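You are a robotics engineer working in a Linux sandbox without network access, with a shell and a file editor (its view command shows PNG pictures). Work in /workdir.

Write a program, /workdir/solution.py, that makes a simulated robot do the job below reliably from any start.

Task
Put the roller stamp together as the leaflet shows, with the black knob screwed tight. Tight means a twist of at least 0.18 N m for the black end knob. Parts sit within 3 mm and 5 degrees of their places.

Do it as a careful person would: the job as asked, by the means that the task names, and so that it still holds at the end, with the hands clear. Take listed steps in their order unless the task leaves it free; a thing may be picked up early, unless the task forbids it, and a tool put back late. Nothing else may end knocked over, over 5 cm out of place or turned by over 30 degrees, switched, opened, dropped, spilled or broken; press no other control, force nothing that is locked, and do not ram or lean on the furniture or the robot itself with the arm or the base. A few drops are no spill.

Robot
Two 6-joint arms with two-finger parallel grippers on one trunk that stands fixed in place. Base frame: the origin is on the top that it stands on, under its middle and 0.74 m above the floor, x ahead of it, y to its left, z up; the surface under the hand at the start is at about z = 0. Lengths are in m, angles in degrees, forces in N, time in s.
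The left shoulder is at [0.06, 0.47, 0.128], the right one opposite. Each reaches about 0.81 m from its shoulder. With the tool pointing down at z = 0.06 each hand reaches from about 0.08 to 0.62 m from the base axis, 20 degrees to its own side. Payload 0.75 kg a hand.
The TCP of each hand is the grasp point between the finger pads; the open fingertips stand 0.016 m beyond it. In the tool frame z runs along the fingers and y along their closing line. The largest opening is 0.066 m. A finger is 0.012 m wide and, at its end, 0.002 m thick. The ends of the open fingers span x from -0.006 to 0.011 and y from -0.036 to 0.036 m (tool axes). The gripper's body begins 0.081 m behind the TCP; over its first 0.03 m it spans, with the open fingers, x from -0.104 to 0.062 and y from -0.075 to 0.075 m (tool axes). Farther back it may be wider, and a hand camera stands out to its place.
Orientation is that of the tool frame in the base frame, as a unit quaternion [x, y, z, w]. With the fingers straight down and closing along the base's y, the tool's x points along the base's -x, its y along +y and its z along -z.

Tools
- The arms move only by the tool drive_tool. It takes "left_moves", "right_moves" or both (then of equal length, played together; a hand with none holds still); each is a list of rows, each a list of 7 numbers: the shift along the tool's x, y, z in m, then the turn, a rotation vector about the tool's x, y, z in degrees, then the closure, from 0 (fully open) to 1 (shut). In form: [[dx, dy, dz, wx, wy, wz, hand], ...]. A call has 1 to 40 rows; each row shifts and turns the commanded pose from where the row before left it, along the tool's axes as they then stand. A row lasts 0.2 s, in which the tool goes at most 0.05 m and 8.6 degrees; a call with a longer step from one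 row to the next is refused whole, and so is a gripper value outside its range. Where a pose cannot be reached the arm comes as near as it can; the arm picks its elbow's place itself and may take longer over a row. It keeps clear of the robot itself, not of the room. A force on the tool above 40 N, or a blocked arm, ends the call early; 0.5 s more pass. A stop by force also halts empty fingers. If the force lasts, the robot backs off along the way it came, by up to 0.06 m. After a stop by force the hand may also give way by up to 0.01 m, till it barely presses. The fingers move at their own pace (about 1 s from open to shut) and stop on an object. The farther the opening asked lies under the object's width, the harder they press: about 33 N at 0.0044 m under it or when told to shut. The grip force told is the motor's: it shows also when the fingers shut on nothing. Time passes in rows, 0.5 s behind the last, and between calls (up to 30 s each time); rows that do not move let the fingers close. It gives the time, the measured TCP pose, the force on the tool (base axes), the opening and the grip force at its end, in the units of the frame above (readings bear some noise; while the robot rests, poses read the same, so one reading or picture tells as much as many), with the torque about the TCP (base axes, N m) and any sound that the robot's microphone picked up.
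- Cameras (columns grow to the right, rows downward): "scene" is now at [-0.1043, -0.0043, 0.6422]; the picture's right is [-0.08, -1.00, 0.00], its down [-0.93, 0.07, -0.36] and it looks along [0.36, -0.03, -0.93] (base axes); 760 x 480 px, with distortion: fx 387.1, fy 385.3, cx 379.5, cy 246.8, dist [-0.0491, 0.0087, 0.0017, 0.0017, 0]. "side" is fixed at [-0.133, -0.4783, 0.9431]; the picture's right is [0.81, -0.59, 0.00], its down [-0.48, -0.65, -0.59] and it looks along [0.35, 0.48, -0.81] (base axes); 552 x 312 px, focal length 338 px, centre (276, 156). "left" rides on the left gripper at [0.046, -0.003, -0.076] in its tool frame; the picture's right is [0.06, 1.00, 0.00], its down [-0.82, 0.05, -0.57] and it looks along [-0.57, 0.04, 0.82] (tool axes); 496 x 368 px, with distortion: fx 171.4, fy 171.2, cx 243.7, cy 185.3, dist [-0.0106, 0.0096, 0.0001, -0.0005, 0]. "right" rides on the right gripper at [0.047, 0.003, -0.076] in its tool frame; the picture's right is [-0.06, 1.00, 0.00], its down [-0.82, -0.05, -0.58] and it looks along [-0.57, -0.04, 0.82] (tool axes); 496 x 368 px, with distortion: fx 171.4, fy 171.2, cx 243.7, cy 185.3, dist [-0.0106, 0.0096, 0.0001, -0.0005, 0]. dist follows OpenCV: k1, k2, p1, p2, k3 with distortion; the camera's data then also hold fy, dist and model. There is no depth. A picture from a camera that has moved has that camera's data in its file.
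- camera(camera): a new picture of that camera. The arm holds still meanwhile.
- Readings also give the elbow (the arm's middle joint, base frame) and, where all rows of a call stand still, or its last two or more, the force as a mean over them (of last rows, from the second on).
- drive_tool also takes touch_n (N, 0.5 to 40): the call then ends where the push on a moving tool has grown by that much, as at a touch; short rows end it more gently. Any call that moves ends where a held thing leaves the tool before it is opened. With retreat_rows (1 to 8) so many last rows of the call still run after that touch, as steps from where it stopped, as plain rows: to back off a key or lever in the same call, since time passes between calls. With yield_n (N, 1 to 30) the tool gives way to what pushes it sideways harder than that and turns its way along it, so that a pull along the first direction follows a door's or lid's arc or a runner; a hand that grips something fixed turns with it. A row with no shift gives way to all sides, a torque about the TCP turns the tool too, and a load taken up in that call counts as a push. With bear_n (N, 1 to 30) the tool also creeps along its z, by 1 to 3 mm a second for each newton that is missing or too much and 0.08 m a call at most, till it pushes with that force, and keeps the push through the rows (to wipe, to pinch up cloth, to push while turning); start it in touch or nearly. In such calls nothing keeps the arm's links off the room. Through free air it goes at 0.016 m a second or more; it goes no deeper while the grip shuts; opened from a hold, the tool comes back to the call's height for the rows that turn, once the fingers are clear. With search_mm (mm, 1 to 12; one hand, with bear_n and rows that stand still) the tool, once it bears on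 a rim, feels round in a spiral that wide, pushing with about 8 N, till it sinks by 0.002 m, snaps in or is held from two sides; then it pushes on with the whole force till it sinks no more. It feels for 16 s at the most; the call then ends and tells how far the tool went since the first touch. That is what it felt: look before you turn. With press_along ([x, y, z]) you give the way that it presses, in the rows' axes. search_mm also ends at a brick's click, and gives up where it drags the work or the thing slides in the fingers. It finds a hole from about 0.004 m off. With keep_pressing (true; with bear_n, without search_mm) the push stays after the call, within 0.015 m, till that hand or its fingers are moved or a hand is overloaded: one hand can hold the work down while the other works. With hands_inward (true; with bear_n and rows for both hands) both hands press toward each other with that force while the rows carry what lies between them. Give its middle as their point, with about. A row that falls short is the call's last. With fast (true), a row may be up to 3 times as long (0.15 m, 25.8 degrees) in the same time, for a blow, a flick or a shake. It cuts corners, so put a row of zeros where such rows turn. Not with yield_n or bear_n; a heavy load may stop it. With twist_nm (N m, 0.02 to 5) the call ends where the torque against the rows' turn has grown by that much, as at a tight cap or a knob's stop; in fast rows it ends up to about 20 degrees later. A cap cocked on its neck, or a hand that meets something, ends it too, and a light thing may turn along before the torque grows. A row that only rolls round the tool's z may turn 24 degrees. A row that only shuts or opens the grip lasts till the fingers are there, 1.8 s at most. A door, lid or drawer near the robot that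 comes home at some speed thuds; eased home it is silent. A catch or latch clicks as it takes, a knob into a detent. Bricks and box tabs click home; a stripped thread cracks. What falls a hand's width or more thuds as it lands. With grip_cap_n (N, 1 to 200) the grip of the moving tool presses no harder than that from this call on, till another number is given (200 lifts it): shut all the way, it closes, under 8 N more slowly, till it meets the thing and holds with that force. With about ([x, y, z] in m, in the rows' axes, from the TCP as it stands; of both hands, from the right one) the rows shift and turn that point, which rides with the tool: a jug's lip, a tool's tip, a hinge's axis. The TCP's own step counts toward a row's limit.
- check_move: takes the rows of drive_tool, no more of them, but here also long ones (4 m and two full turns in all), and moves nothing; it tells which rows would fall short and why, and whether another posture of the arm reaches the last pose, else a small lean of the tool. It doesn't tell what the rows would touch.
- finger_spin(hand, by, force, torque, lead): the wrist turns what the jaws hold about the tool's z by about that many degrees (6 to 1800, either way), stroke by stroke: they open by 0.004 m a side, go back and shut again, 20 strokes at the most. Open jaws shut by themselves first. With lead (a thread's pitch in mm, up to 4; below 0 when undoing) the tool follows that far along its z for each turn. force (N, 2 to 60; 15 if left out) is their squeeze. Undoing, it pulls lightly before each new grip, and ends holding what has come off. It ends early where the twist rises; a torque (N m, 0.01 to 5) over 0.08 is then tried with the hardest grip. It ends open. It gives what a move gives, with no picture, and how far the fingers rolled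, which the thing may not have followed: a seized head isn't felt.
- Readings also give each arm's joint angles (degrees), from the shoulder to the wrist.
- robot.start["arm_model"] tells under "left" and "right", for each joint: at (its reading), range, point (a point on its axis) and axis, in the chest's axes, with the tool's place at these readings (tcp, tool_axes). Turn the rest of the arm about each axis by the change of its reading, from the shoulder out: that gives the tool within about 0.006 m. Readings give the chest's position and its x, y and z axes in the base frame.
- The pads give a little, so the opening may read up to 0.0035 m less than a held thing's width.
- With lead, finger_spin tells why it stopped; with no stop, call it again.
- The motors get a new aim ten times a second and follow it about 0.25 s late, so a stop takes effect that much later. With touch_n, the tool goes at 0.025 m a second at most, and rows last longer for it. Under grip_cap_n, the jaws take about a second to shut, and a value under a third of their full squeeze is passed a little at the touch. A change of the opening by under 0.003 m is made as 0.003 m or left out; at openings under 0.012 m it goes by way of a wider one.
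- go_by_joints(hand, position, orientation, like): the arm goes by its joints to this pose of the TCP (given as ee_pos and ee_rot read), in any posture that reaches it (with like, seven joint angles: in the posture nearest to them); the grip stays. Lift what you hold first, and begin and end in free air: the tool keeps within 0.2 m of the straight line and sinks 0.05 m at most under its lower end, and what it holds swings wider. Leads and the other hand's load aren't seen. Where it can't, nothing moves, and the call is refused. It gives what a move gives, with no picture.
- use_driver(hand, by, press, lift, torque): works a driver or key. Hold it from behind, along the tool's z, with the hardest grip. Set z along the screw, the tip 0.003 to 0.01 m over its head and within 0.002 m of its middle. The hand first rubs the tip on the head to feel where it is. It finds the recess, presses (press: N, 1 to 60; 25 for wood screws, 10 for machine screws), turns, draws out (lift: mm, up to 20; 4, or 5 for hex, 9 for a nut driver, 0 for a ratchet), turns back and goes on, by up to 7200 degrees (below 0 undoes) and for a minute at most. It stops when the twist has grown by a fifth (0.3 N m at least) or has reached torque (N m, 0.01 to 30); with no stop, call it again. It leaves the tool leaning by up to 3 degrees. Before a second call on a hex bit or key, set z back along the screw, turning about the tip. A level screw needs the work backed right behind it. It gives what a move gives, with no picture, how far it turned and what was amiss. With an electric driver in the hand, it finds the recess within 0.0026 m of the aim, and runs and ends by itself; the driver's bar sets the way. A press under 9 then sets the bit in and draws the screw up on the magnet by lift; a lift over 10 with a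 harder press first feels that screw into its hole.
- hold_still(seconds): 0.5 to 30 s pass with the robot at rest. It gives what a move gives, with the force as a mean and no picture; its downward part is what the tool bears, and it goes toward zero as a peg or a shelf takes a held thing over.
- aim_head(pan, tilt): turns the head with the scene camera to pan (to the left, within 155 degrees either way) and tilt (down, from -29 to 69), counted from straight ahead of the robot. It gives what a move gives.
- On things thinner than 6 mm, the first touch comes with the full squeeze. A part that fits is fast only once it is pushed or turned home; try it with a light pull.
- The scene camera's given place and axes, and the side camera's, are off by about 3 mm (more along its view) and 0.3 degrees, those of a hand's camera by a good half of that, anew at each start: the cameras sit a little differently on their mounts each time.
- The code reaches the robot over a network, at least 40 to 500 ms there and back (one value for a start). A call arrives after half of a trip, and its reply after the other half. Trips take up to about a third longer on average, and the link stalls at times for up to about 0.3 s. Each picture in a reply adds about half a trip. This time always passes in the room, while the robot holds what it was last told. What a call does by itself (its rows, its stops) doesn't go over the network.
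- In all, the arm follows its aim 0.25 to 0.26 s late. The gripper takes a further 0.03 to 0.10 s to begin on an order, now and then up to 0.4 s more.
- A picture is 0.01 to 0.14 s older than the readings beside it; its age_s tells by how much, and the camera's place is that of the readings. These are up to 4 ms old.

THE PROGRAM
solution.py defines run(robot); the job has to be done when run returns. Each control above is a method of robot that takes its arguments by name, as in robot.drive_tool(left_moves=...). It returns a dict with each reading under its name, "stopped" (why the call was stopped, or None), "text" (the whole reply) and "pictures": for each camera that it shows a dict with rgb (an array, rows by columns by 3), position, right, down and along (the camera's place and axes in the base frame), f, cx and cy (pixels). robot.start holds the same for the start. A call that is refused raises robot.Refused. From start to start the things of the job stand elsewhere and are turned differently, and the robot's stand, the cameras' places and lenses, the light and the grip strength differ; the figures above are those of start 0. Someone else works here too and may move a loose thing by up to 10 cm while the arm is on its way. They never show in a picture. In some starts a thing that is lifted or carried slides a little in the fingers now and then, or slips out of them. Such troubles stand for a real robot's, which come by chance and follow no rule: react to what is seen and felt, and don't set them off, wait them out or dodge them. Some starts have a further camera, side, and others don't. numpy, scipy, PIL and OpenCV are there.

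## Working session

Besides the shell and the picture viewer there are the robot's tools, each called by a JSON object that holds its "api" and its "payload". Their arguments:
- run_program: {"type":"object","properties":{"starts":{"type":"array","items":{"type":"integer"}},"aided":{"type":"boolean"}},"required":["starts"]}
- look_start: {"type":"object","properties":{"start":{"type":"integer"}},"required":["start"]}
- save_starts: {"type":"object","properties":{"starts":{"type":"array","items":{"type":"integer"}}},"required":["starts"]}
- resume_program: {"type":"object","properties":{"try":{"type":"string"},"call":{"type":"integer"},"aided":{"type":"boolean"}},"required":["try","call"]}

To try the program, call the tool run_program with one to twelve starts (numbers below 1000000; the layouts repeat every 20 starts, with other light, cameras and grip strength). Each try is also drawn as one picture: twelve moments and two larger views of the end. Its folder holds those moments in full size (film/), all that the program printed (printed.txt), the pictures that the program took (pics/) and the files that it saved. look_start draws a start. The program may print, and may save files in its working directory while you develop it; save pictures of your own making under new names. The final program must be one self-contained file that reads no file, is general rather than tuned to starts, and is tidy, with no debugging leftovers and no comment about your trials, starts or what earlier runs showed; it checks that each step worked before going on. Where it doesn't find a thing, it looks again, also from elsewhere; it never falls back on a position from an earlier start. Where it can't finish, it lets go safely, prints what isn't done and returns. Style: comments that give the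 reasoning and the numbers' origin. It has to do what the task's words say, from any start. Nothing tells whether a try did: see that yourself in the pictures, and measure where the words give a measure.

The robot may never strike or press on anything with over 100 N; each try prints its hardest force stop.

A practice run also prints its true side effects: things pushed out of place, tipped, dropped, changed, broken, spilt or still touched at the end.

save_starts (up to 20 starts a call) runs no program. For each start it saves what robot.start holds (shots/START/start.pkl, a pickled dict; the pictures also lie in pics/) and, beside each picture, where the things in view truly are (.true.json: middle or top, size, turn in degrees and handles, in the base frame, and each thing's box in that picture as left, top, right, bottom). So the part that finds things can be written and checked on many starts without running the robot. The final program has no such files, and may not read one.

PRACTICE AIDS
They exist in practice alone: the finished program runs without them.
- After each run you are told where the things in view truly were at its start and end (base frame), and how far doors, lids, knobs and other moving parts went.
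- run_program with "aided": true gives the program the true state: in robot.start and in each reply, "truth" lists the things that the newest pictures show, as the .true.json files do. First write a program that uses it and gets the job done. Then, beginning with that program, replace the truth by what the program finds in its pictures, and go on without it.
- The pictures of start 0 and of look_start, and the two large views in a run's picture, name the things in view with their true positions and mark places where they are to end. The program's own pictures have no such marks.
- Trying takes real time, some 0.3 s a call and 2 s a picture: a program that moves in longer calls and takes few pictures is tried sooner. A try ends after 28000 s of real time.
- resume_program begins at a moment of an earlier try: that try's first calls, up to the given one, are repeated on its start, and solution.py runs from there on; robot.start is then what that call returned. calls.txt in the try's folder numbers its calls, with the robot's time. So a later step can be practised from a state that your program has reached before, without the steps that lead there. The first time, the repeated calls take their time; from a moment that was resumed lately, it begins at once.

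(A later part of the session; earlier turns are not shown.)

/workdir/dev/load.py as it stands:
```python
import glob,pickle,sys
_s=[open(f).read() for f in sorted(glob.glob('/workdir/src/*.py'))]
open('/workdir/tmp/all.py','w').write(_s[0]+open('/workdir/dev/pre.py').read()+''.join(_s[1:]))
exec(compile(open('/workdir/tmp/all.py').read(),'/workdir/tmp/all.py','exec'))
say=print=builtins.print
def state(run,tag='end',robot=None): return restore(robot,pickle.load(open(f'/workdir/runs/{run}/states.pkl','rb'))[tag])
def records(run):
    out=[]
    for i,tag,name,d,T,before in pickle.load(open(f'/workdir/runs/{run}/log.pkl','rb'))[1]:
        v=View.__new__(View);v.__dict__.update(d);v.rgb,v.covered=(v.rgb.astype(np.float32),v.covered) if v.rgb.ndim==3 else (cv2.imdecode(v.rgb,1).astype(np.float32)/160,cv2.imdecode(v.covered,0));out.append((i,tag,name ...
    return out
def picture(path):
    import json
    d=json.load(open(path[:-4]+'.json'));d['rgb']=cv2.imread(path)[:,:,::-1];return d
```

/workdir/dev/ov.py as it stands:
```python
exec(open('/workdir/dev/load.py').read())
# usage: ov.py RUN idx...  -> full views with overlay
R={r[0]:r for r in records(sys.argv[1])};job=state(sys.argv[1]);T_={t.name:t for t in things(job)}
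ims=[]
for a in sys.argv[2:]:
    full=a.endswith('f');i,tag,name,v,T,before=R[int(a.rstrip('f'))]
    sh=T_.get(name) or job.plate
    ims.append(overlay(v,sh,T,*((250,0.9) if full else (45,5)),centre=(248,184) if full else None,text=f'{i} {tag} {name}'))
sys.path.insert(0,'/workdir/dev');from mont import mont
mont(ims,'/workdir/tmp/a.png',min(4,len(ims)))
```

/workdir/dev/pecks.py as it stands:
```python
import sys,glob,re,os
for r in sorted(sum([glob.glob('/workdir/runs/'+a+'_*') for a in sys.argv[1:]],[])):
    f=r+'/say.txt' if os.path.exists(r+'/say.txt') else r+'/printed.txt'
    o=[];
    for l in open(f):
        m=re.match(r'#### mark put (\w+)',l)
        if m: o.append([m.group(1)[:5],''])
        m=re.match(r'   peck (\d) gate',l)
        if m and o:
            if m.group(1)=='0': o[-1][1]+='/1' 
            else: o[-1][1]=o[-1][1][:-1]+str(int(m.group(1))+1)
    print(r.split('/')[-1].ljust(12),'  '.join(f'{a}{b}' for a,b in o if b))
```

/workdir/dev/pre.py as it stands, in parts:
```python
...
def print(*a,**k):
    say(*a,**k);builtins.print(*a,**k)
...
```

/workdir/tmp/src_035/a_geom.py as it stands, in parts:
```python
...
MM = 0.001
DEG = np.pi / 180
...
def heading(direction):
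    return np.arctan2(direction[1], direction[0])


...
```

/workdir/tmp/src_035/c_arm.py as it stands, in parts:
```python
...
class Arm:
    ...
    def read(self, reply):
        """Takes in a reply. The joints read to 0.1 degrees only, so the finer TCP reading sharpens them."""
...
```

{"api": "run_program", "payload": {"starts": [53,50,100,104,105,106,107,109,114,117,118,119], "aided": true}}

```text
start 53: the program ran to its end; ended at 957 s after 652 calls; force stops 0; side effects: none; picture: runs/035_start53/film.png
truly, at the start (base frame, m): roller stamp body middle [0.205, -0.043, 0.036], turned 87.0 degrees; teal dot wheel middle [0.299, 0.145, 0.015], turned 29.0 degrees; white spacer middle [0.173, -0.286, 0.013], turned 33.0 degrees; yellow star wheel middle [0.347, 0.262, 0.013], turned 2.0 degrees; white spacer middle [0.301, -0.362, 0.013], turned 128.0 degrees; pink heart wheel middle [0.194, 0.147, 0.015], turned 66.0 degrees; side plate middle [0.29, -0.24, 0.019], turned -25.0 degrees; black end knob middle [0.247, -0.337, 0.017], turned 96.0 degrees; spacer board middle [0.251, -0.281, 0.009], turned -84.0 degrees; roller stamp leaflet middle [0.472, -0.158, 0.133], turned -91.0 degrees; wheel board middle [0.237, 0.197, 0.005], turned -100.0 degrees; bearing board middle [0.5, 0.36, 0.689], turned -90.0 degrees
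truly, at the end (base frame, m): roller stamp body middle [0.221, 0.016, 0.036], turned -99.0 degrees; teal dot wheel middle [0.213, -0.032, 0.01], turned -147.0 degrees; white spacer middle [0.213, -0.031, 0.02], turned -159.0 degrees; yellow star wheel middle [0.213, -0.032, 0.03], turned -100.0 degrees; white spacer middle [0.213, -0.031, 0.04], turned -159.0 degrees; pink heart wheel middle [0.213, -0.031, 0.05], turned -170.0 degrees; side plate middle [0.217, -0.003, 0.059], turned -99.0 degrees; black end knob middle [0.213, -0.031, 0.07], turned -166.0 degrees; spacer board middle [0.254, -0.28, 0.009], turned -82.0 degrees; roller stamp leaflet middle [0.472, -0.158, 0.133], turned -91.0 degrees; wheel board middle [0.236, 0.198, 0.005], turned -100.0 degrees
Done: the stamp is together, and the knob took 0.27 N m.

start 50: the program ran to its end; ended at 832 s after 622 calls; force stops 0; side effects: none; picture: runs/035_start50/film.png
truly, at the start (base frame, m): roller stamp body middle [0.175, -0.02, 0.036], turned -40.0 degrees; teal dot wheel middle [0.124, 0.285, 0.015], turned 22.0 degrees; white spacer middle [0.228, -0.285, 0.013], turned -26.0 degrees; yellow star wheel middle [0.272, 0.223, 0.015], turned -100.0 degrees; white spacer middle [0.155, -0.329, 0.013], turned 112.0 degrees; pink heart wheel middle [0.266, 0.145, 0.013], turned 53.0 degrees; side plate middle [0.265, -0.172, 0.02], turned 58.0 degrees; black end knob middle [0.13, -0.213, 0.017], turned 33.0 degrees; spacer board middle [0.213, -0.224, 0.009], turned -71.0 degrees; wheel board middle [0.216, 0.232, 0.005], turned -77.0 degrees; bearing board middle [0.45, 0.41, 0.689], turned -90.0 degrees; brass bearing block middle [0.375, 0.33, 0.696], turned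 -93.0 degrees
truly, at the end (base frame, m): roller stamp body middle [0.212, 0.021, 0.036], turned -98.0 degrees; teal dot wheel middle [0.205, -0.027, 0.01], turned -122.0 degrees; white spacer middle [0.205, -0.027, 0.02], turned 37.0 degrees; yellow star wheel middle [0.205, -0.027, 0.03], turned 82.0 degrees; white spacer middle [0.205, -0.027, 0.04], turned -32.0 degrees; pink heart wheel middle [0.205, -0.027, 0.05], turned -133.0 degrees; side plate middle [0.209, 0.002, 0.059], turned -99.0 degrees; black end knob middle [0.205, -0.027, 0.07], turned -145.0 degrees; wheel board middle [0.216, 0.232, 0.005], turned -77.0 degrees; spacer board middle [0.213, -0.223, 0.009], turned -71.0 degrees
Done: the stamp is together, and the knob took 0.27 N m.

start 100: the program ran to its end; ended at 808 s after 621 calls; force stops 0; side effects: none; picture: runs/035_start100/film.png
truly, at the start (base frame, m): roller stamp body middle [0.267, 0.052, 0.036], turned -32.0 degrees; teal dot wheel middle [0.351, 0.267, 0.015], turned -30.0 degrees; white spacer middle [0.171, -0.209, 0.013], turned -77.0 degrees; yellow star wheel middle [0.267, 0.265, 0.015], turned 95.0 degrees; white spacer middle [0.185, -0.273, 0.013], turned -63.0 degrees; pink heart wheel middle [0.177, 0.303, 0.014], turned -147.0 degrees; side plate middle [0.297, -0.158, 0.019], turned 108.0 degrees; black end knob middle [0.294, -0.268, 0.017], turned -13.0 degrees; roller stamp leaflet middle [0.485, -0.017, 0.133], turned -88.0 degrees; spacer board middle [0.242, -0.193, 0.009], turned -82.0 degrees; wheel board middle [0.268, 0.234, 0.005], turned -94.0 degrees
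truly, at the end (base frame, m): roller stamp body middle [0.212, 0.021, 0.036], turned -97.0 degrees; teal dot wheel middle [0.206, -0.026, 0.01], turned -32.0 degrees; white spacer middle [0.206, -0.027, 0.04], turned -96.0 degrees; yellow star wheel middle [0.206, -0.027, 0.03], turned -154.0 degrees; white spacer middle [0.206, -0.027, 0.02], turned -170.0 degrees; pink heart wheel middle [0.206, -0.026, 0.05], turned 155.0 degrees; side plate middle [0.21, 0.002, 0.059], turned 83.0 degrees; black end knob middle [0.206, -0.027, 0.07], turned -104.0 degrees; wheel board middle [0.268, 0.234, 0.005], turned -94.0 degrees; spacer board middle [0.244, -0.188, 0.009], turned -83.0 degrees
Mishap: the first spacer jams.
Done: the stamp is together, and the knob took 0.30 N m.

start 104: the program ran to its end; ended at 1006 s after 654 calls; force stops 0; side effects: none; picture: runs/035_start104/film.png
truly, at the start (base frame, m): roller stamp body middle [0.246, -0.053, 0.036], turned -19.0 degrees; teal dot wheel middle [0.208, 0.317, 0.015], turned 73.0 degrees; white spacer middle [0.34, -0.178, 0.013], turned 150.0 degrees; yellow star wheel middle [0.362, 0.213, 0.012], turned 166.0 degrees; white spacer middle [0.343, -0.23, 0.013], turned -175.0 degrees; pink heart wheel middle [0.209, 0.135, 0.012], turned 27.0 degrees; side plate middle [0.199, -0.191, 0.012], turned 108.0 degrees; black end knob middle [0.355, -0.301, 0.012], turned 71.0 degrees; wheel board middle [0.263, 0.231, 0.005], turned -95.0 degrees; spacer board middle [0.268, -0.22, 0.009], turned -107.0 degrees
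truly, at the end (base frame, m): roller stamp body middle [0.214, 0.017, 0.036], turned -101.0 degrees; teal dot wheel middle [0.205, -0.031, 0.01], turned 120.0 degrees; white spacer middle [0.205, -0.031, 0.02], turned -28.0 degrees; yellow star wheel middle [0.205, -0.031, 0.03], turned -111.0 degrees; white spacer middle [0.205, -0.031, 0.04], turned -163.0 degrees; pink heart wheel middle [0.205, -0.031, 0.05], turned -155.0 degrees; side plate middle [0.21, -0.003, 0.059], turned 80.0 degrees; black end knob middle [0.205, -0.031, 0.07], turned 105.0 degrees; wheel board middle [0.262, 0.233, 0.005], turned -95.0 degrees; spacer board middle [0.269, -0.22, 0.009], turned -107.0 degrees
Done: the stamp is together, and the knob took 0.26 N m.

start 105: the program ran to its end; ended at 950 s after 748 calls; force stops 0; side effects: none; picture: runs/035_start105/film.png
truly, at the start (base frame, m): roller stamp body middle [0.163, 0.023, 0.036], turned 28.0 degrees; teal dot wheel middle [0.253, 0.254, 0.013], turned 26.0 degrees; white spacer middle [0.168, -0.327, 0.013], turned 85.0 degrees; yellow star wheel middle [0.181, 0.174, 0.013], turned -174.0 degrees; white spacer middle [0.08, -0.299, 0.011], turned -168.0 degrees; pink heart wheel middle [0.228, 0.32, 0.015], turned 170.0 degrees; side plate middle [0.164, -0.152, 0.012], turned 94.0 degrees; black end knob middle [0.248, -0.169, 0.012], turned -71.0 degrees; spacer board middle [0.16, -0.241, 0.009], turned -71.0 degrees; wheel board middle [0.154, 0.266, 0.005], turned -82.0 degrees; roller stamp leaflet middle [0.41, -0.072, 0.133], turned -88.0 degrees; bearing board middle [0.4, 0.41, 0.689], turned -90.0 degrees
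truly, at the end (base frame, m): roller stamp body middle [0.217, 0.015, 0.036], turned -97.0 degrees; teal dot wheel middle [0.211, -0.033, 0.01], turned 101.0 degrees; white spacer middle [0.211, -0.033, 0.02], turned -14.0 degrees; yellow star wheel middle [0.211, -0.033, 0.03], turned -31.0 degrees; white spacer middle [0.211, -0.033, 0.04], turned 166.0 degrees; pink heart wheel middle [0.211, -0.033, 0.05], turned -170.0 degrees; side plate middle [0.215, -0.005, 0.059], turned 83.0 degrees; black end knob middle [0.211, -0.033, 0.07], turned -108.0 degrees; wheel board middle [0.159, 0.265, 0.005], turned -83.0 degrees; spacer board middle [0.161, -0.247, 0.009], turned -70.0 degrees; roller stamp leaflet middle [0.41, -0.072, 0.133], turned -88.0 degrees
Mishap: the left hand was stopped: stopped in row 18 (left hand): the held thing left the tool; the commanded pose is now the measured one.
Mishap: the body is no longer where it was.
Done: the stamp is together, and the knob took 0.27 N m.

start 106: the program ran to its end; ended at 913 s after 666 calls; force stops 0; side effects: none; picture: runs/035_start106/film.png
truly, at the start (base frame, m): roller stamp body middle [0.281, -0.018, 0.036], turned -40.0 degrees; teal dot wheel middle [0.184, 0.145, 0.014], turned -7.0 degrees; white spacer middle [0.324, -0.322, 0.009], turned -117.0 degrees; yellow star wheel middle [0.193, 0.305, 0.015], turned 109.0 degrees; white spacer middle [0.26, -0.264, 0.013], turned 85.0 degrees; pink heart wheel middle [0.323, 0.246, 0.015], turned -10.0 degrees; side plate middle [0.338, -0.171, 0.008], turned -83.0 degrees; black end knob middle [0.196, -0.363, 0.008], turned -140.0 degrees; spacer board middle [0.243, -0.231, 0.009], turned -83.0 degrees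; wheel board middle [0.241, 0.234, 0.005], turned -96.0 degrees
truly, at the end (base frame, m): roller stamp body middle [0.221, 0.019, 0.036], turned -100.0 degrees; teal dot wheel middle [0.213, -0.029, 0.01], turned -39.0 degrees; white spacer middle [0.213, -0.029, 0.04], turned -131.0 degrees; yellow star wheel middle [0.213, -0.029, 0.03], turned -171.0 degrees; white spacer middle [0.213, -0.029, 0.02], turned 138.0 degrees; pink heart wheel middle [0.213, -0.028, 0.05], turned -135.0 degrees; side plate middle [0.218, 0.0, 0.059], turned 80.0 degrees; black end knob middle [0.213, -0.028, 0.07], turned 151.0 degrees; wheel board middle [0.241, 0.234, 0.005], turned -96.0 degrees; spacer board middle [0.242, -0.231, 0.009], turned -83.0 degrees
Done: the stamp is together, and the knob took 0.31 N m.

start 107: the program ran to its end; ended at 837 s after 594 calls; force stops 0; side effects: none; picture: runs/035_start107/film.png
truly, at the start (base frame, m): roller stamp body middle [0.215, 0.048, 0.036], turned -26.0 degrees; teal dot wheel middle [0.335, 0.2, 0.015], turned -87.0 degrees; white spacer middle [0.219, -0.334, 0.013], turned 38.0 degrees; yellow star wheel middle [0.189, 0.164, 0.015], turned 87.0 degrees; white spacer middle [0.281, -0.194, 0.013], turned 136.0 degrees; pink heart wheel middle [0.167, 0.316, 0.015], turned -176.0 degrees; side plate middle [0.341, -0.246, 0.019], turned -92.0 degrees; black end knob middle [0.269, -0.29, 0.017], turned 158.0 degrees; wheel board middle [0.257, 0.256, 0.005], turned -82.0 degrees; spacer board middle [0.274, -0.262, 0.009], turned -98.0 degrees
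truly, at the end (base frame, m): roller stamp body middle [0.224, 0.018, 0.036], turned -98.0 degrees; teal dot wheel middle [0.217, -0.03, 0.01], turned 81.0 degrees; white spacer middle [0.218, -0.029, 0.04], turned 123.0 degrees; yellow star wheel middle [0.218, -0.03, 0.03], turned -61.0 degrees; white spacer middle [0.217, -0.029, 0.02], turned 163.0 degrees; pink heart wheel middle [0.218, -0.029, 0.05], turned 113.0 degrees; side plate middle [0.222, -0.001, 0.059], turned 82.0 degrees; black end knob middle [0.217, -0.029, 0.07], turned 78.0 degrees; spacer board middle [0.274, -0.262, 0.009], turned -98.0 degrees; wheel board middle [0.26, 0.254, 0.005], turned -82.0 degrees
Done: the stamp is together, and the knob took 0.33 N m.

start 109: the program ran to its end; ended at 1024 s after 658 calls; force stops 0; side effects: none; picture: runs/035_start109/film.png
truly, at the start (base frame, m): roller stamp body middle [0.211, -0.006, 0.036], turned 4.0 degrees; teal dot wheel middle [0.2, 0.205, 0.015], turned -15.0 degrees; white spacer middle [0.307, -0.282, 0.013], turned -45.0 degrees; yellow star wheel middle [0.152, 0.315, 0.015], turned 168.0 degrees; white spacer middle [0.304, -0.123, 0.013], turned -138.0 degrees; pink heart wheel middle [0.127, 0.214, 0.015], turned -170.0 degrees; side plate middle [0.237, -0.106, 0.01], turned -89.0 degrees; black end knob middle [0.211, -0.222, 0.017], turned -117.0 degrees; roller stamp leaflet middle [0.467, 0.126, 0.133], turned -92.0 degrees; spacer board middle [0.241, -0.206, 0.009], turned -88.0 degrees; wheel board middle [0.207, 0.262, 0.005], turned -87.0 degrees
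truly, at the end (base frame, m): roller stamp body middle [0.216, 0.023, 0.036], turned -102.0 degrees; teal dot wheel middle [0.206, -0.024, 0.01], turned 89.0 degrees; white spacer middle [0.205, -0.024, 0.04], turned 19.0 degrees; yellow star wheel middle [0.206, -0.024, 0.03], turned 128.0 degrees; white spacer middle [0.205, -0.024, 0.02], turned -121.0 degrees; pink heart wheel middle [0.205, -0.024, 0.05], turned 6.0 degrees; side plate middle [0.212, 0.004, 0.059], turned 78.0 degrees; black end knob middle [0.205, -0.024, 0.07], turned -96.0 degrees; wheel board middle [0.202, 0.264, 0.005], turned -88.0 degrees; spacer board middle [0.241, -0.206, 0.009], turned -88.0 degrees; roller stamp leaflet middle [0.467, 0.126, 0.133], turned -92.0 degrees
Mishap: the right hand was stopped: stopped in row 7 (right hand): the held thing left the tool; the commanded pose is now the measured one.
Done: the stamp is together, and the knob took 0.31 N m.

start 114: the program ran to its end; ended at 916 s after 673 calls; force stops 0; side effects: none; picture: runs/035_start114/film.png
truly, at the start (base frame, m): roller stamp body middle [0.173, 0.008, 0.036], turned -71.0 degrees; teal dot wheel middle [0.168, 0.155, 0.015], turned 126.0 degrees; white spacer middle [0.097, -0.306, 0.013], turned 97.0 degrees; yellow star wheel middle [0.112, 0.268, 0.015], turned 64.0 degrees; white spacer middle [0.178, -0.152, 0.011], turned -141.0 degrees; pink heart wheel middle [0.07, 0.188, 0.015], turned -3.0 degrees; side plate middle [0.268, -0.261, 0.01], turned 170.0 degrees; black end knob middle [0.18, -0.254, 0.017], turned -177.0 degrees; spacer board middle [0.169, -0.246, 0.009], turned -92.0 degrees; bearing board middle [0.4, 0.41, 0.689], turned -90.0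 degrees
truly, at the end (base frame, m): roller stamp body middle [0.2, 0.01, 0.036], turned -97.0 degrees; teal dot wheel middle [0.195, -0.038, 0.01], turned -64.0 degrees; white spacer middle [0.194, -0.038, 0.02], turned -29.0 degrees; yellow star wheel middle [0.194, -0.038, 0.03], turned 150.0 degrees; white spacer middle [0.194, -0.038, 0.04], turned -140.0 degrees; pink heart wheel middle [0.194, -0.038, 0.05], turned 153.0 degrees; side plate middle [0.198, -0.01, 0.059], turned 84.0 degrees; black end knob middle [0.194, -0.038, 0.07], turned 98.0 degrees; spacer board middle [0.168, -0.246, 0.009], turned -92.0 degrees; wheel board middle [0.153, 0.197, 0.005], turned -80.0 degrees
Done: the stamp is together, and the knob took 0.25 N m.

start 117: the program ran to its end; ended at 1710 s after 1002 calls; force stops 0; side effects: none; picture: runs/035_start117/film.png
truly, at the start (base frame, m): roller stamp body middle [0.177, -0.089, 0.036], turned -141.0 degrees; teal dot wheel middle [0.235, 0.106, 0.015], turned -105.0 degrees; white spacer middle [0.212, -0.235, 0.013], turned -91.0 degrees; yellow star wheel middle [0.129, 0.089, 0.012], turned -101.0 degrees; white spacer middle [0.222, -0.296, 0.013], turned -12.0 degrees; pink heart wheel middle [0.13, 0.203, 0.015], turned -141.0 degrees; side plate middle [0.22, -0.224, 0.02], turned -68.0 degrees; black end knob middle [0.285, -0.346, 0.017], turned -111.0 degrees; spacer board middle [0.223, -0.285, 0.009], turned -91.0 degrees; roller stamp leaflet middle [0.459, -0.049, 0.133], turned -90.0 degrees; wheel board middle [0.205, 0.19, 0.005], turned -90.0 degrees
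truly, at the end (base frame, m): roller stamp body middle [0.215, 0.0, 0.036], turned -101.0 degrees; teal dot wheel middle [0.205, -0.047, 0.01], turned 92.0 degrees; white spacer middle [0.205, -0.047, 0.04], turned -81.0 degrees; yellow star wheel middle [0.205, -0.047, 0.03], turned 85.0 degrees; white spacer middle [0.205, -0.047, 0.02], turned 155.0 degrees; pink heart wheel middle [0.206, -0.047, 0.05], turned 35.0 degrees; side plate middle [0.211, -0.019, 0.059], turned -101.0 degrees; black end knob middle [0.205, -0.047, 0.07], turned -104.0 degrees; spacer board middle [0.223, -0.285, 0.009], turned -91.0 degrees; wheel board middle [0.205, 0.19, 0.005], turned -90.0 degrees; roller stamp leaflet middle [0.459, -0.049, 0.133], turned -90.0 degrees
Looking for something in the way: the second spacer can't be got at.
Mishap: the second spacer can't be got at.
Looking for something in the way: the second spacer can't be got at.
Looking for something in the way: the second spacer can't be got at.
Looking for something in the way: the second spacer can't be got at.
Looking for something in the way: the second spacer can't be got at.
Mishap: nothing seems to be in the way of the second spacer.
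Done: the stamp is together, and the knob took 0.29 N m.

start 118: the program ran to its end; ended at 865 s after 603 calls; force stops 0; side effects: none; picture: runs/035_start118/film.png
truly, at the start (base frame, m): roller stamp body middle [0.246, -0.038, 0.036], turned -99.0 degrees; teal dot wheel middle [0.239, 0.334, 0.015], turned 41.0 degrees; white spacer middle [0.212, -0.248, 0.013], turned -176.0 degrees; yellow star wheel middle [0.372, 0.317, 0.012], turned 45.0 degrees; white spacer middle [0.364, -0.326, 0.004], turned 7.0 degrees; pink heart wheel middle [0.33, 0.213, 0.015], turned -130.0 degrees; side plate middle [0.284, -0.194, 0.01], turned 49.0 degrees; black end knob middle [0.201, -0.299, 0.017], turned -102.0 degrees; wheel board middle [0.261, 0.261, 0.005], turned -99.0 degrees; spacer board middle [0.237, -0.286, 0.009], turned -100.0 degrees
truly, at the end (base frame, m): roller stamp body middle [0.223, 0.014, 0.036], turned -98.0 degrees; teal dot wheel middle [0.216, -0.034, 0.01], turned 114.0 degrees; white spacer middle [0.216, -0.034, 0.02], turned -156.0 degrees; yellow star wheel middle [0.216, -0.034, 0.03], turned 119.0 degrees; white spacer middle [0.216, -0.034, 0.04], turned 85.0 degrees; pink heart wheel middle [0.216, -0.034, 0.05], turned 43.0 degrees; side plate middle [0.22, -0.005, 0.059], turned -98.0 degrees; black end knob middle [0.216, -0.034, 0.07], turned 2.0 degrees; spacer board middle [0.237, -0.286, 0.009], turned -100.0 degrees; wheel board middle [0.261, 0.261, 0.005], turned -99.0 degrees
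Done: the stamp is together, and the knob took 0.30 N m.

start 119: the program ran to its end; ended at 923 s after 638 calls; force stops 0; side effects: none; picture: runs/035_start119/film.png
truly, at the start (base frame, m): roller stamp body middle [0.17, 0.05, 0.036], turned 167.0 degrees; teal dot wheel middle [0.243, 0.225, 0.015], turned 85.0 degrees; white spacer middle [0.314, -0.258, 0.01], turned 168.0 degrees; yellow star wheel middle [0.232, 0.333, 0.015], turned 43.0 degrees; white spacer middle [0.135, -0.192, 0.013], turned -60.0 degrees; pink heart wheel middle [0.147, 0.299, 0.015], turned 121.0 degrees; side plate middle [0.257, -0.106, 0.015], turned -63.0 degrees; black end knob middle [0.121, -0.283, 0.011], turned -149.0 degrees; wheel board middle [0.205, 0.248, 0.005], turned -87.0 degrees; spacer board middle [0.204, -0.183, 0.009], turned -79.0 degrees
truly, at the end (base frame, m): roller stamp body middle [0.219, 0.028, 0.036], turned -98.0 degrees; teal dot wheel middle [0.211, -0.02, 0.01], turned 135.0 degrees; white spacer middle [0.212, -0.019, 0.04], turned -103.0 degrees; yellow star wheel middle [0.212, -0.019, 0.03], turned 111.0 degrees; white spacer middle [0.212, -0.019, 0.02], turned -44.0 degrees; pink heart wheel middle [0.211, -0.02, 0.05], turned 125.0 degrees; side plate middle [0.216, 0.009, 0.059], turned -98.0 degrees; black end knob middle [0.212, -0.019, 0.07], turned 124.0 degrees; wheel board middle [0.205, 0.248, 0.005], turned -87.0 degrees; spacer board middle [0.204, -0.183, 0.009], turned -79.0 degrees
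Done: the stamp is together, and the knob took 0.26 N m.
```

```bash
cd /workdir; python dev/pecks.py 035; sed -n '/mark put yellow/,/mark put second/p' runs/035_start117/say.txt | grep -vE "held|approach|peck|down|seen|\] body" | cut -c1-170 | head -70
```

```text
035_start100 teal/1/1  first/1/1  yello/1/1  secon/1/2  pink/1/1  side/1/1  knob/1
035_start104 teal/1/1  first/1/1  yello/1/1  secon/1/1  pink/1/1  side/2/1  knob/2
035_start105 teal/1/2  first/1/1  yello/1/1  secon/1/1  pink/1/4  side/1/1  knob/2
035_start106 teal/1/2  first/1/1  yello/1/1  secon/1/2  pink/1/1  side/1/1  knob/1
035_start107 teal/1/2  first/1/1  yello/1/2  secon/1/1  pink/1/1  side/1/3  knob/1
035_start109 teal/1/1  first/1/1  yello/1/1  secon/1/1  pink/1/5  side/1/1  knob/2
035_start114 teal/1/2  first/1/1  yello/1/2  secon/1/1  pink/1/2  side/1/1  knob/1
035_start117 teal/1/2  first/1/1  yello/1/1  secon/1/1  pink/1/1  side/6/1  knob/2
035_start118 teal/1/1  first/1/1  yello/1/4  secon/1/1  pink/1/2  side/1/1  knob/1
035_start119 teal/1/1  first/1/1  yello/1/1  secon/1/1  pink/1/1  side/1/1  knob/2
035_start50  teal/1/2  first/1/1  yello/1/1  secon/1/1  pink/1/1  side/5/1  knob/1
035_start53  teal/1/2  first/1/1  yello/1/5  secon/1/1  pink/1/2  side/3/1  knob/1
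#### mark put yellow wheel 6 call 200 time 347.0
  [63] seated yellow wheel score 0.48 n 120 at [213.01 -47.17  30.3 ] tilt 0.3 | err [-0.99  2.83  0.3 ] true tilt 0 | moved [-0.48 -0.33  0.37 -0.34  0.1  -0.  ]
#### mark step 7 call 227 time 381.9
   find second spacer []
  [64] first second spacer score 0.14 n 111 at [ 13.28 366.8   16.66] tilt 88.5 | err [-200.72  416.8    -3.34] true tilt 0
   find body 1.19 (array([217.23, -48.17]), np.float64(-96.0))
   find second spacer [(0.49, [17.0, 365.0])]
   find pink wheel [(0.94, [132.0, 206.0])]
   find side plate [(0.91, [224.0, -223.0])]
   find knob [(0.71, [293.0, -349.0]), (0.48, [21.0, -367.0]), (0.46, [95.0, -365.0])]
   find second spacer [(0.49, [17.0, 365.0])]
   find second spacer []
  [65] first second spacer score 0.18 n 111 at [ 18.07 365.46  14.97] tilt 81.6 | err [-195.93  415.46   -5.03] true tilt 0
   find second spacer []
   find second spacer [(0.43, [36.0, 353.0])]
   find second spacer []
  [66] first second spacer score 0.10 n 111 at [ 34.37 351.92  15.01] tilt 52.3 | err [-179.63  401.92   -4.99] true tilt 0
   find second spacer [(0.53, [348.0, 65.0]), (0.49, [347.0, 98.0]), (0.45, [345.0, 155.0])]
   find second spacer []
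  [67] first second spacer score 0.11 n 112 at [349.33  64.89  14.61] tilt 53.3 | err [135.33 114.89  -5.39] true tilt 0
   find second spacer [(0.42, [357.0, 121.0])]
  [68] first second spacer score 0.46 n 112 at [356.32 120.35  14.66] tilt 86.2 | err [142.32 170.35  -5.34] true tilt 0
  [69] second second spacer score 0.28 n 223 at [356.27 120.49  13.86] tilt 86.2 | err [142.27 170.49  -6.14] true tilt 0
Looking for something in the way: the second spacer can't be got at.
   grip: cost 0.07 tilt 0 open 0.0494 in hand 0
   closed: width 36.0 force 33.0
   find second spacer [(0.4, [359.0, 119.0])]
  [79] first second spacer score 0.49 n 111 at [357.01 120.95  13.66] tilt 81.8 | err [147.01 164.95  -6.34] true tilt 0
  [80] second second spacer score 0.29 n 224 at [356.56 120.62  10.86] tilt 81.8 | err [146.56 164.62  -9.14] true tilt 0
   find body 1.19 (array([211.03, -41.19]), np.float64(-102.00000000000003))
   find second spacer [(0.46, [17.0, 365.0])]
   find pink wheel [(0.93, [132.0, 206.0])]
   find side plate [(0.92, [224.0, -223.0])]
   find knob [(0.74, [293.0, -349.0]), (0.48, [21.0, -367.0]), (0.46, [95.0, -365.0])]
   find second spacer [(0.46, [17.0, 365.0])]
   find second spacer []
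  [81] first second spacer score 0.20 n 112 at [ 17.89 365.81  15.71] tilt 81.2 | err [-192.11  409.81   -4.29] true tilt 0
  [82] second second spacer score 0.19 n 177 at [ 17.7  366.16  16.65] tilt 81.3 | err [-192.3   410.16   -3.35] true tilt 0
   find second spacer []
   find second spacer []
   find second spacer [(0.6, [138.0, 391.0]), (0.49, [354.0, 86.0]), (0.49, [354.0, 29.0])]
   find second spacer []
  [83] first second spacer score 0.25 n 112 at [137.08 395.58  18.13] tilt 79.7 | err [-72.92 439.58  -1.87] true tilt 0
   guess the left hand finds no room near [0.11 0.4  0.07]
   find second spacer []
  [84] first second spacer score 0.46 n 112 at [357.02  85.47  14.01] tilt 83.6 | err [147.02 129.47  -5.99] true tilt 0
  [85] second second spacer score 0.28 n 224 at [357.    86.86  14.28] tilt 83.6 | err [147.   130.86  -5.72] true tilt 0
Mishap: the second spacer can't be got at.
   find body 1.19 (array([211.03, -41.19]), np.float64(-102.00000000000003))
   find second spacer [(0.46, [17.0, 365.0]), (0.42, [353.0, 146.0]), (0.41, [354.0, -239.0])]
   find pink wheel [(0.93, [132.0, 206.0])]
   find side plate [(0.92, [224.0, -223.0])]
   find knob [(0.7, [293.0, -349.0]), (0.48, [21.0, -367.0]), (0.46, [95.0, -365.0])]
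#### mark step 8 call 327 time 581.2
   grip: cost 0.07 tilt 0 open 0.0494 in hand 0
   closed: width 36.0 force 32.9
#### mark step 9 call 352 time 615.8
   find second spacer []
  [95] first second spacer score 0.17 n 112 at [ 16.55 365.78  14.39] tilt 83.5 | err [-194.45  409.78   -5.61] true tilt 0
   find body 1.18 (array([211.03, -41.19]), np.float64(-102.00000000000003))
   find second spacer [(0.43, [15.0, 367.0])]
   find pink wheel [(0.93, [132.0, 206.0])]
   find side plate [(0.92, [224.0, -223.0])]
   find knob [(0.7, [293.0, -349.0]), (0.48, [21.0, -367.0]), (0.46, [95.0, -365.0])]
   find second spacer [(0.43, [15.0, 367.0])]
   find second spacer []
  [96] first second spacer score 0.12 n 112 at [ 15.38 366.12  16.22] tilt 89.1 | err [-195.62  410.12   -3.78] true tilt 0
   find second spacer []
   find second spacer [(0.44, [36.0, 353.0])]
   find second spacer []
```

```bash
cd /workdir && grep -B12 -A8 "Mishap" runs/035_start100/say.txt | cut -c1-200; echo ======; grep -B4 -A8 "Mishap: the body" runs/035_start105/say.txt | cut -c1-220;  for r in runs/035_*; do grep -E "stroke" $r/say.txt | tail -1 | sed -e 's/(right hand): //; s/; the commanded pose is now the measured one//; s/the torque grew by the amount asked/TQ/' | cut -c1-200;  done
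```

```text
  [38] body body score 0.60 n 46 at [203.45 -27.84  -0.28] tilt 0.0 | err [-0.2  -0.42 -0.28] true tilt 0 yaw err 0.7 | moved [-0.21 -0.52 -0.77 -0.   -0.   -0.02] | [0.31 0.26 0.67 0.19 0.19 0.26]
   peck 0 gate 72.0 aside [-0.  0.] from [ 0.3 -0.2 73.8  0.   0.1] to [-0.2  0.5 65.4  0.   0. ] [0.5, 1.9, 2.8]
  [39] held  score 0.41 n 108 at [ 2.94 -0.11 18.52] tilt 177.2 | moved [-0.71 -0.02  3.13  0.82  1.91 -0.01]
   seen [ 0.6  0.9 62.   1.8  0.7] 62.03336594487296
  [40] held  score 0.44 n 108 at [ 2.63 -0.11 19.22] tilt 177.7 | moved [-0.31  0.    0.7   0.15 -0.52 -0.  ]
  [41] body body score 0.56 n 47 at [203.41 -27.87  -0.08] tilt 0.0 | err [-0.24 -0.45 -0.08] true tilt 0 yaw err 0.7 | moved [-0.05 -0.03  0.2  -0.04  0.01 -0.01] | [0.3  0.24 0.57 0.19 0.19 0.26]
   peck 0 gate 57.0 aside [-0.  0.] from [ 0.2 -0.4 60.   0.1  0. ] to [-0.2 -0.4 50.7 -0.   0.3] [-0.4, 1.8, 3.1]
  [42] held  score 0.37 n 109 at [ 2.54 -0.1  19.48] tilt 177.3 | moved [-0.09  0.    0.26  0.13  0.32 -0.  ]
   seen [ 0.3 -0.1 50.6  0.2  0.3] 50.605175841420056
   down [ 1.   0.6 38.1  0.2  0.1] [0.1, -0.2, 2.2]
   down [ 1.   0.6 32.6  0.3  0.1] [1.9, 2.7, 0.6]
   down [-1.2  0.7 32.7  0.8  0. ] [-0.8, -5.2, 19.1]
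Mishap: the first spacer jams.
   find body 1.08 (array([211.23, -24.17]), np.float64(-96.0))
   find first spacer [(1.63, [174.0, -206.0])]
   find yellow wheel [(0.93, [270.0, 271.0])]
   find second spacer [(1.63, [174.0, -206.0])]
   find pink wheel [(0.83, [179.0, 308.0])]
   find side plate [(0.93, [303.0, -157.0])]
   find knob [(0.87, [300.0, -269.0]), (0.44, [276.0, -154.0]), (0.41, [177.0, 278.0])]
#### mark step 5 call 181 time 244.1
======
  [7] body body score 0.56 n 103 at [232.42 -23.03   0.03] tilt 0.0 | err [5.51 3.82 0.03] true tilt 0 yaw err 1.4 | moved [0.94 9.35 0.03 0.   0.01 0.9 ] | [0.44 0.29 0.58 0.19 0.2  0.32]
  [8] body body score 0.56 n 103 at [232.5  -23.     0.04] tilt 0.0 | err [5.59 3.86 0.04] true tilt 0 yaw err 1.5 | moved [ 0.08  0.04  0.01  0.   -0.    0.07] | [0.42 0.28 0.58 0.19 0.2  0.3 ]
   grip: cost 0.07 tilt 0 open 0.0494 in hand 0
  [9] approach body score 0.28 n 207 at [232.61 -22.94   0.01] tilt 0.0 | err [-21.67  68.6    0.01] true tilt 0 yaw err -3.5 | moved [ 0.12  0.06 -0.03  0.01  0.02  0.02] | 0.01
Mishap: the body is no longer where it was.
   find body 0.89 (array([262.15, -93.09]), np.float64(-48.000000000000036))
   find teal wheel [(0.88, [255.0, 248.0])]
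   find first spacer [(1.38, [173.0, -334.0]), (1.27, [81.0, -305.0]), (0.61, [-57.0, 401.0])]
   find yellow wheel [(0.95, [185.0, 169.0])]
   find second spacer [(1.38, [173.0, -334.0]), (1.27, [81.0, -305.0]), (0.61, [-57.0, 401.0])]
   find pink wheel [(0.92, [233.0, 316.0])]
   find side plate [(0.9, [167.0, -158.0])]
   find knob [(0.93, [251.0, -173.0]), (0.5, [23.0, 365.0]), (0.48, [95.0, 364.0])]
   stroke 27 stopped in row 3 TQ [-0.11, 0.04, -0.19] [0.9, 4.2, 3.6] [205.94 -25.45  83.35] x 3.3
   stroke 39 stopped in row 4 TQ [-0.05, 0.02, -0.05] [1.0, 4.1, 1.4] [209.03 -29.38  82.9 ] x 2.5
   stroke 34 stopped in row 4 TQ [-0.07, 0.03, -0.2] [1.7, 4.5, 1.3] [218.9  -31.59  82.8 ] x 2.3
   stroke 31 stopped in row 3 TQ [-0.1, -0.05, -0.28] [0.9, 4.1, 1.3] [215.68 -30.91  84.65] x 3.3
   stroke 27 stopped in row 3 TQ [-0.01, 0.02, -0.33] [0.8, 4.8, 1.2] [222.62 -29.5   83.74] x 2.7
   stroke 39 stopped in row 4 TQ [-0.11, 0.05, -0.32] [0.7, 3.9, 2.1] [211.6  -25.1   82.67] x 3.2
   stroke 33 stopped in row 4 TQ [-0.32, 0.02, -0.29] [1.3, 3.5, 2.8] [197.77 -41.13  83.42] x 3.3
   stroke 32 stopped in row 3 TQ [-0.16, -0.01, -0.29] [0.8, 4.2, 3.2] [207.51 -46.64  83.5 ] x 2.0
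   stroke 25 stopped in row 3 TQ [-0.19, 0.03, -0.34] [2.3, 6.2, 2.1] [218.07 -32.81  83.82] x 3.6
   stroke 28 stopped in row 3 TQ [-0.25, 0.06, -0.31] [1.3, 5.0, 0.8] [217.18 -21.28  85.15] x 2.8
   stroke 27 stopped in row 3 TQ [-0.22, 0.04, -0.31] [0.9, 4.6, 0.0] [215.14 -24.22  82.51] x 3.1
   stroke 12 stopped in row 3 TQ [-0.17, -0.06, -0.33] [0.1, 1.2, 0.4] [213.65 -31.42  85.08] x 2.2
```

```bash
cd /workdir && python dev/ov.py 035_start117 68f 69f 84f 64f 68 69 84 83; python - <<'EOF'
exec(open('/workdir/dev/load.py').read())
j=state('035_start117');print(j.leaflet[:3,3]/MM,heading(j.leaflet[:3,0])/DEG)
EOF
grep -E "^ *\[[0-9]+\] (first|second) " runs/03[345]_*/say.txt | awk '{for(i=1;i<=NF;i++) if($i=="score"){s=$(i+1)}; print s, $0}' | sort -n | grep -v 035_start117 | cut -c1-190 | head -30
```

```text
[370. -40.   0.] 0.0
0.01 runs/033_start24/say.txt:  [77] first second spacer score 0.01 n 103 at [ 343.3  -228.12   15.05] tilt 1.1 | err [67.3  -1.12  2.05] true tilt 0
0.01 runs/033_start26/say.txt:  [9] first teal wheel score 0.01 n 120 at [181.41 145.15  15.06] tilt 0.6 | err [11.41 50.15  9.06] true tilt 0
0.01 runs/033_start29/say.txt:  [9] first teal wheel score 0.01 n 120 at [206.37 209.74  14.44] tilt 0.7 | err [-48.63  -9.26  -0.56] true tilt 0
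0.10 runs/033_start37/say.txt:  [73] first second spacer score 0.10 n 66 at [344.97 159.16  14.66] tilt 88.2 | err [130.97 207.16  -5.34] true tilt 0
0.10 runs/034_start50/say.txt:  [133] first knob score 0.10 n 97 at [218.17 -35.66  84.3 ] tilt 94.4 | err [-16.83  67.34  73.3 ] true tilt 44
0.11 runs/033_start37/say.txt:  [75] first second spacer score 0.11 n 112 at [350.43  36.31  14.58] tilt 82.8 | err [136.43  84.31  -5.42] true tilt 0
0.11 runs/034_start36/say.txt:  [67] second second spacer score 0.11 n 222 at [290.22 -89.95  12.82] tilt 66.3 | err [ 80.22 -66.95  -7.18] true tilt 0
0.11 runs/034_start36/say.txt:  [69] second second spacer score 0.11 n 223 at [265.15 -85.91  14.93] tilt 86.7 | err [ 55.15 -62.91  -5.07] true tilt 0
0.12 runs/033_start37/say.txt:  [76] first second spacer score 0.12 n 111 at [350.09  11.57  15.07] tilt 89.3 | err [136.09  59.57  -4.93] true tilt 0
0.14 runs/033_start37/say.txt:  [70] first second spacer score 0.14 n 112 at [ 15.42 366.13  15.99] tilt 88.0 | err [-198.58  414.13   -4.01] true tilt 0
0.16 runs/033_start37/say.txt:  [71] first second spacer score 0.16 n 111 at [358.63   0.91  16.23] tilt 85.7 | err [144.63  48.91  -3.77] true tilt 0
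0.17 runs/033_start37/say.txt:  [69] first second spacer score 0.17 n 111 at [ 17.55 365.34  15.61] tilt 81.5 | err [-196.45  413.34   -4.39] true tilt 0
0.19 runs/035_start119/say.txt:  [65] first second spacer score 0.19 n 112 at [ 319.04 -259.1    15.68] tilt 86.2 | err [18.04 55.9  11.68] true tilt 0
0.20 runs/033_start37/say.txt:  [72] first second spacer score 0.20 n 112 at [157.04 413.2   14.66] tilt 60.9 | err [-56.96 461.2   -5.34] true tilt 0
0.21 runs/034_start36/say.txt:  [66] first second spacer score 0.21 n 111 at [287.62 -91.49  14.5 ] tilt 79.9 | err [ 77.62 -68.49  -5.5 ] true tilt 0
0.21 runs/034_start36/say.txt:  [68] first second spacer score 0.21 n 112 at [264.7  -84.2   14.23] tilt 79.8 | err [ 54.7  -61.2   -5.77] true tilt 0
0.28 runs/033_start31/say.txt:  [169] first knob score 0.28 n 86 at [103.06 380.32  11.97] tilt 26.5 | err [-101.94  412.32  -58.03] true tilt 0
0.32 runs/035_start106/say.txt:  [122] second knob score 0.32 n 190 at [ 240.93 -235.75   22.72] tilt 85.6 | err [-2.07 -0.75  1.72] true tilt 90
0.33 runs/033_start37/say.txt:  [74] first second spacer score 0.33 n 111 at [147.43 407.95  17.03] tilt 76.5 | err [-66.57 455.95  -2.97] true tilt 0
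0.36 runs/033_start26/say.txt:  [127] second knob score 0.36 n 189 at [ 239.12 -229.06   21.77] tilt 90.7 | err [-1.88 -0.06  0.77] true tilt 90
0.38 runs/033_start26/say.txt:  [133] first knob score 0.38 n 96 at [ 247.55 -236.26   21.87] tilt 89.2 | err [-2.45 -0.26  0.87] true tilt 90
0.38 runs/033_start31/say.txt:  [171] first knob score 0.38 n 96 at [ 99.47 374.85  16.58] tilt 100.4 | err [-105.53  406.85  -53.42] true tilt 0
0.38 runs/035_start106/say.txt:  [121] first knob score 0.38 n 96 at [ 240.67 -236.23   20.3 ] tilt 86.0 | err [-2.33 -1.23 -0.7 ] true tilt 90
0.39 runs/033_start26/say.txt:  [134] second knob score 0.39 n 193 at [ 247.5  -236.13   22.13] tilt 87.9 | err [-2.5  -0.13  1.13] true tilt 90
0.39 runs/033_start31/say.txt:  [170] first knob score 0.39 n 95 at [ 29.1  374.91  16.06] tilt 80.3 | err [-175.9   406.91  -53.94] true tilt 0
0.40 runs/034_start27/say.txt:  [122] second knob score 0.40 n 172 at [ 272.62 -286.06   18.04] tilt 4.8 | err [3.62 2.94 1.04] true tilt 0
0.41 runs/034_start36/say.txt:  [125] first knob score 0.41 n 93 at [268.86 -96.06  14.44] tilt 85.4 | err [-3.14 -3.06  2.44] true tilt 90
0.43 runs/033_start29/say.txt:  [116] second knob score 0.43 n 172 at [ 212.71 -221.88   17.94] tilt 3.1 | err [2.71 1.12 0.94] true tilt 0
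0.44 runs/033_start26/say.txt:  [126] first knob score 0.44 n 96 at [ 239.26 -228.61   21.94] tilt 91.3 | err [-1.74  0.39  0.94] true tilt 90
0.44 runs/034_start53/say.txt:  [133] second knob score 0.44 n 172 at [ 249.98 -334.35   17.91] tilt 2.6 | err [2.98 2.65 0.91] true tilt 0
```

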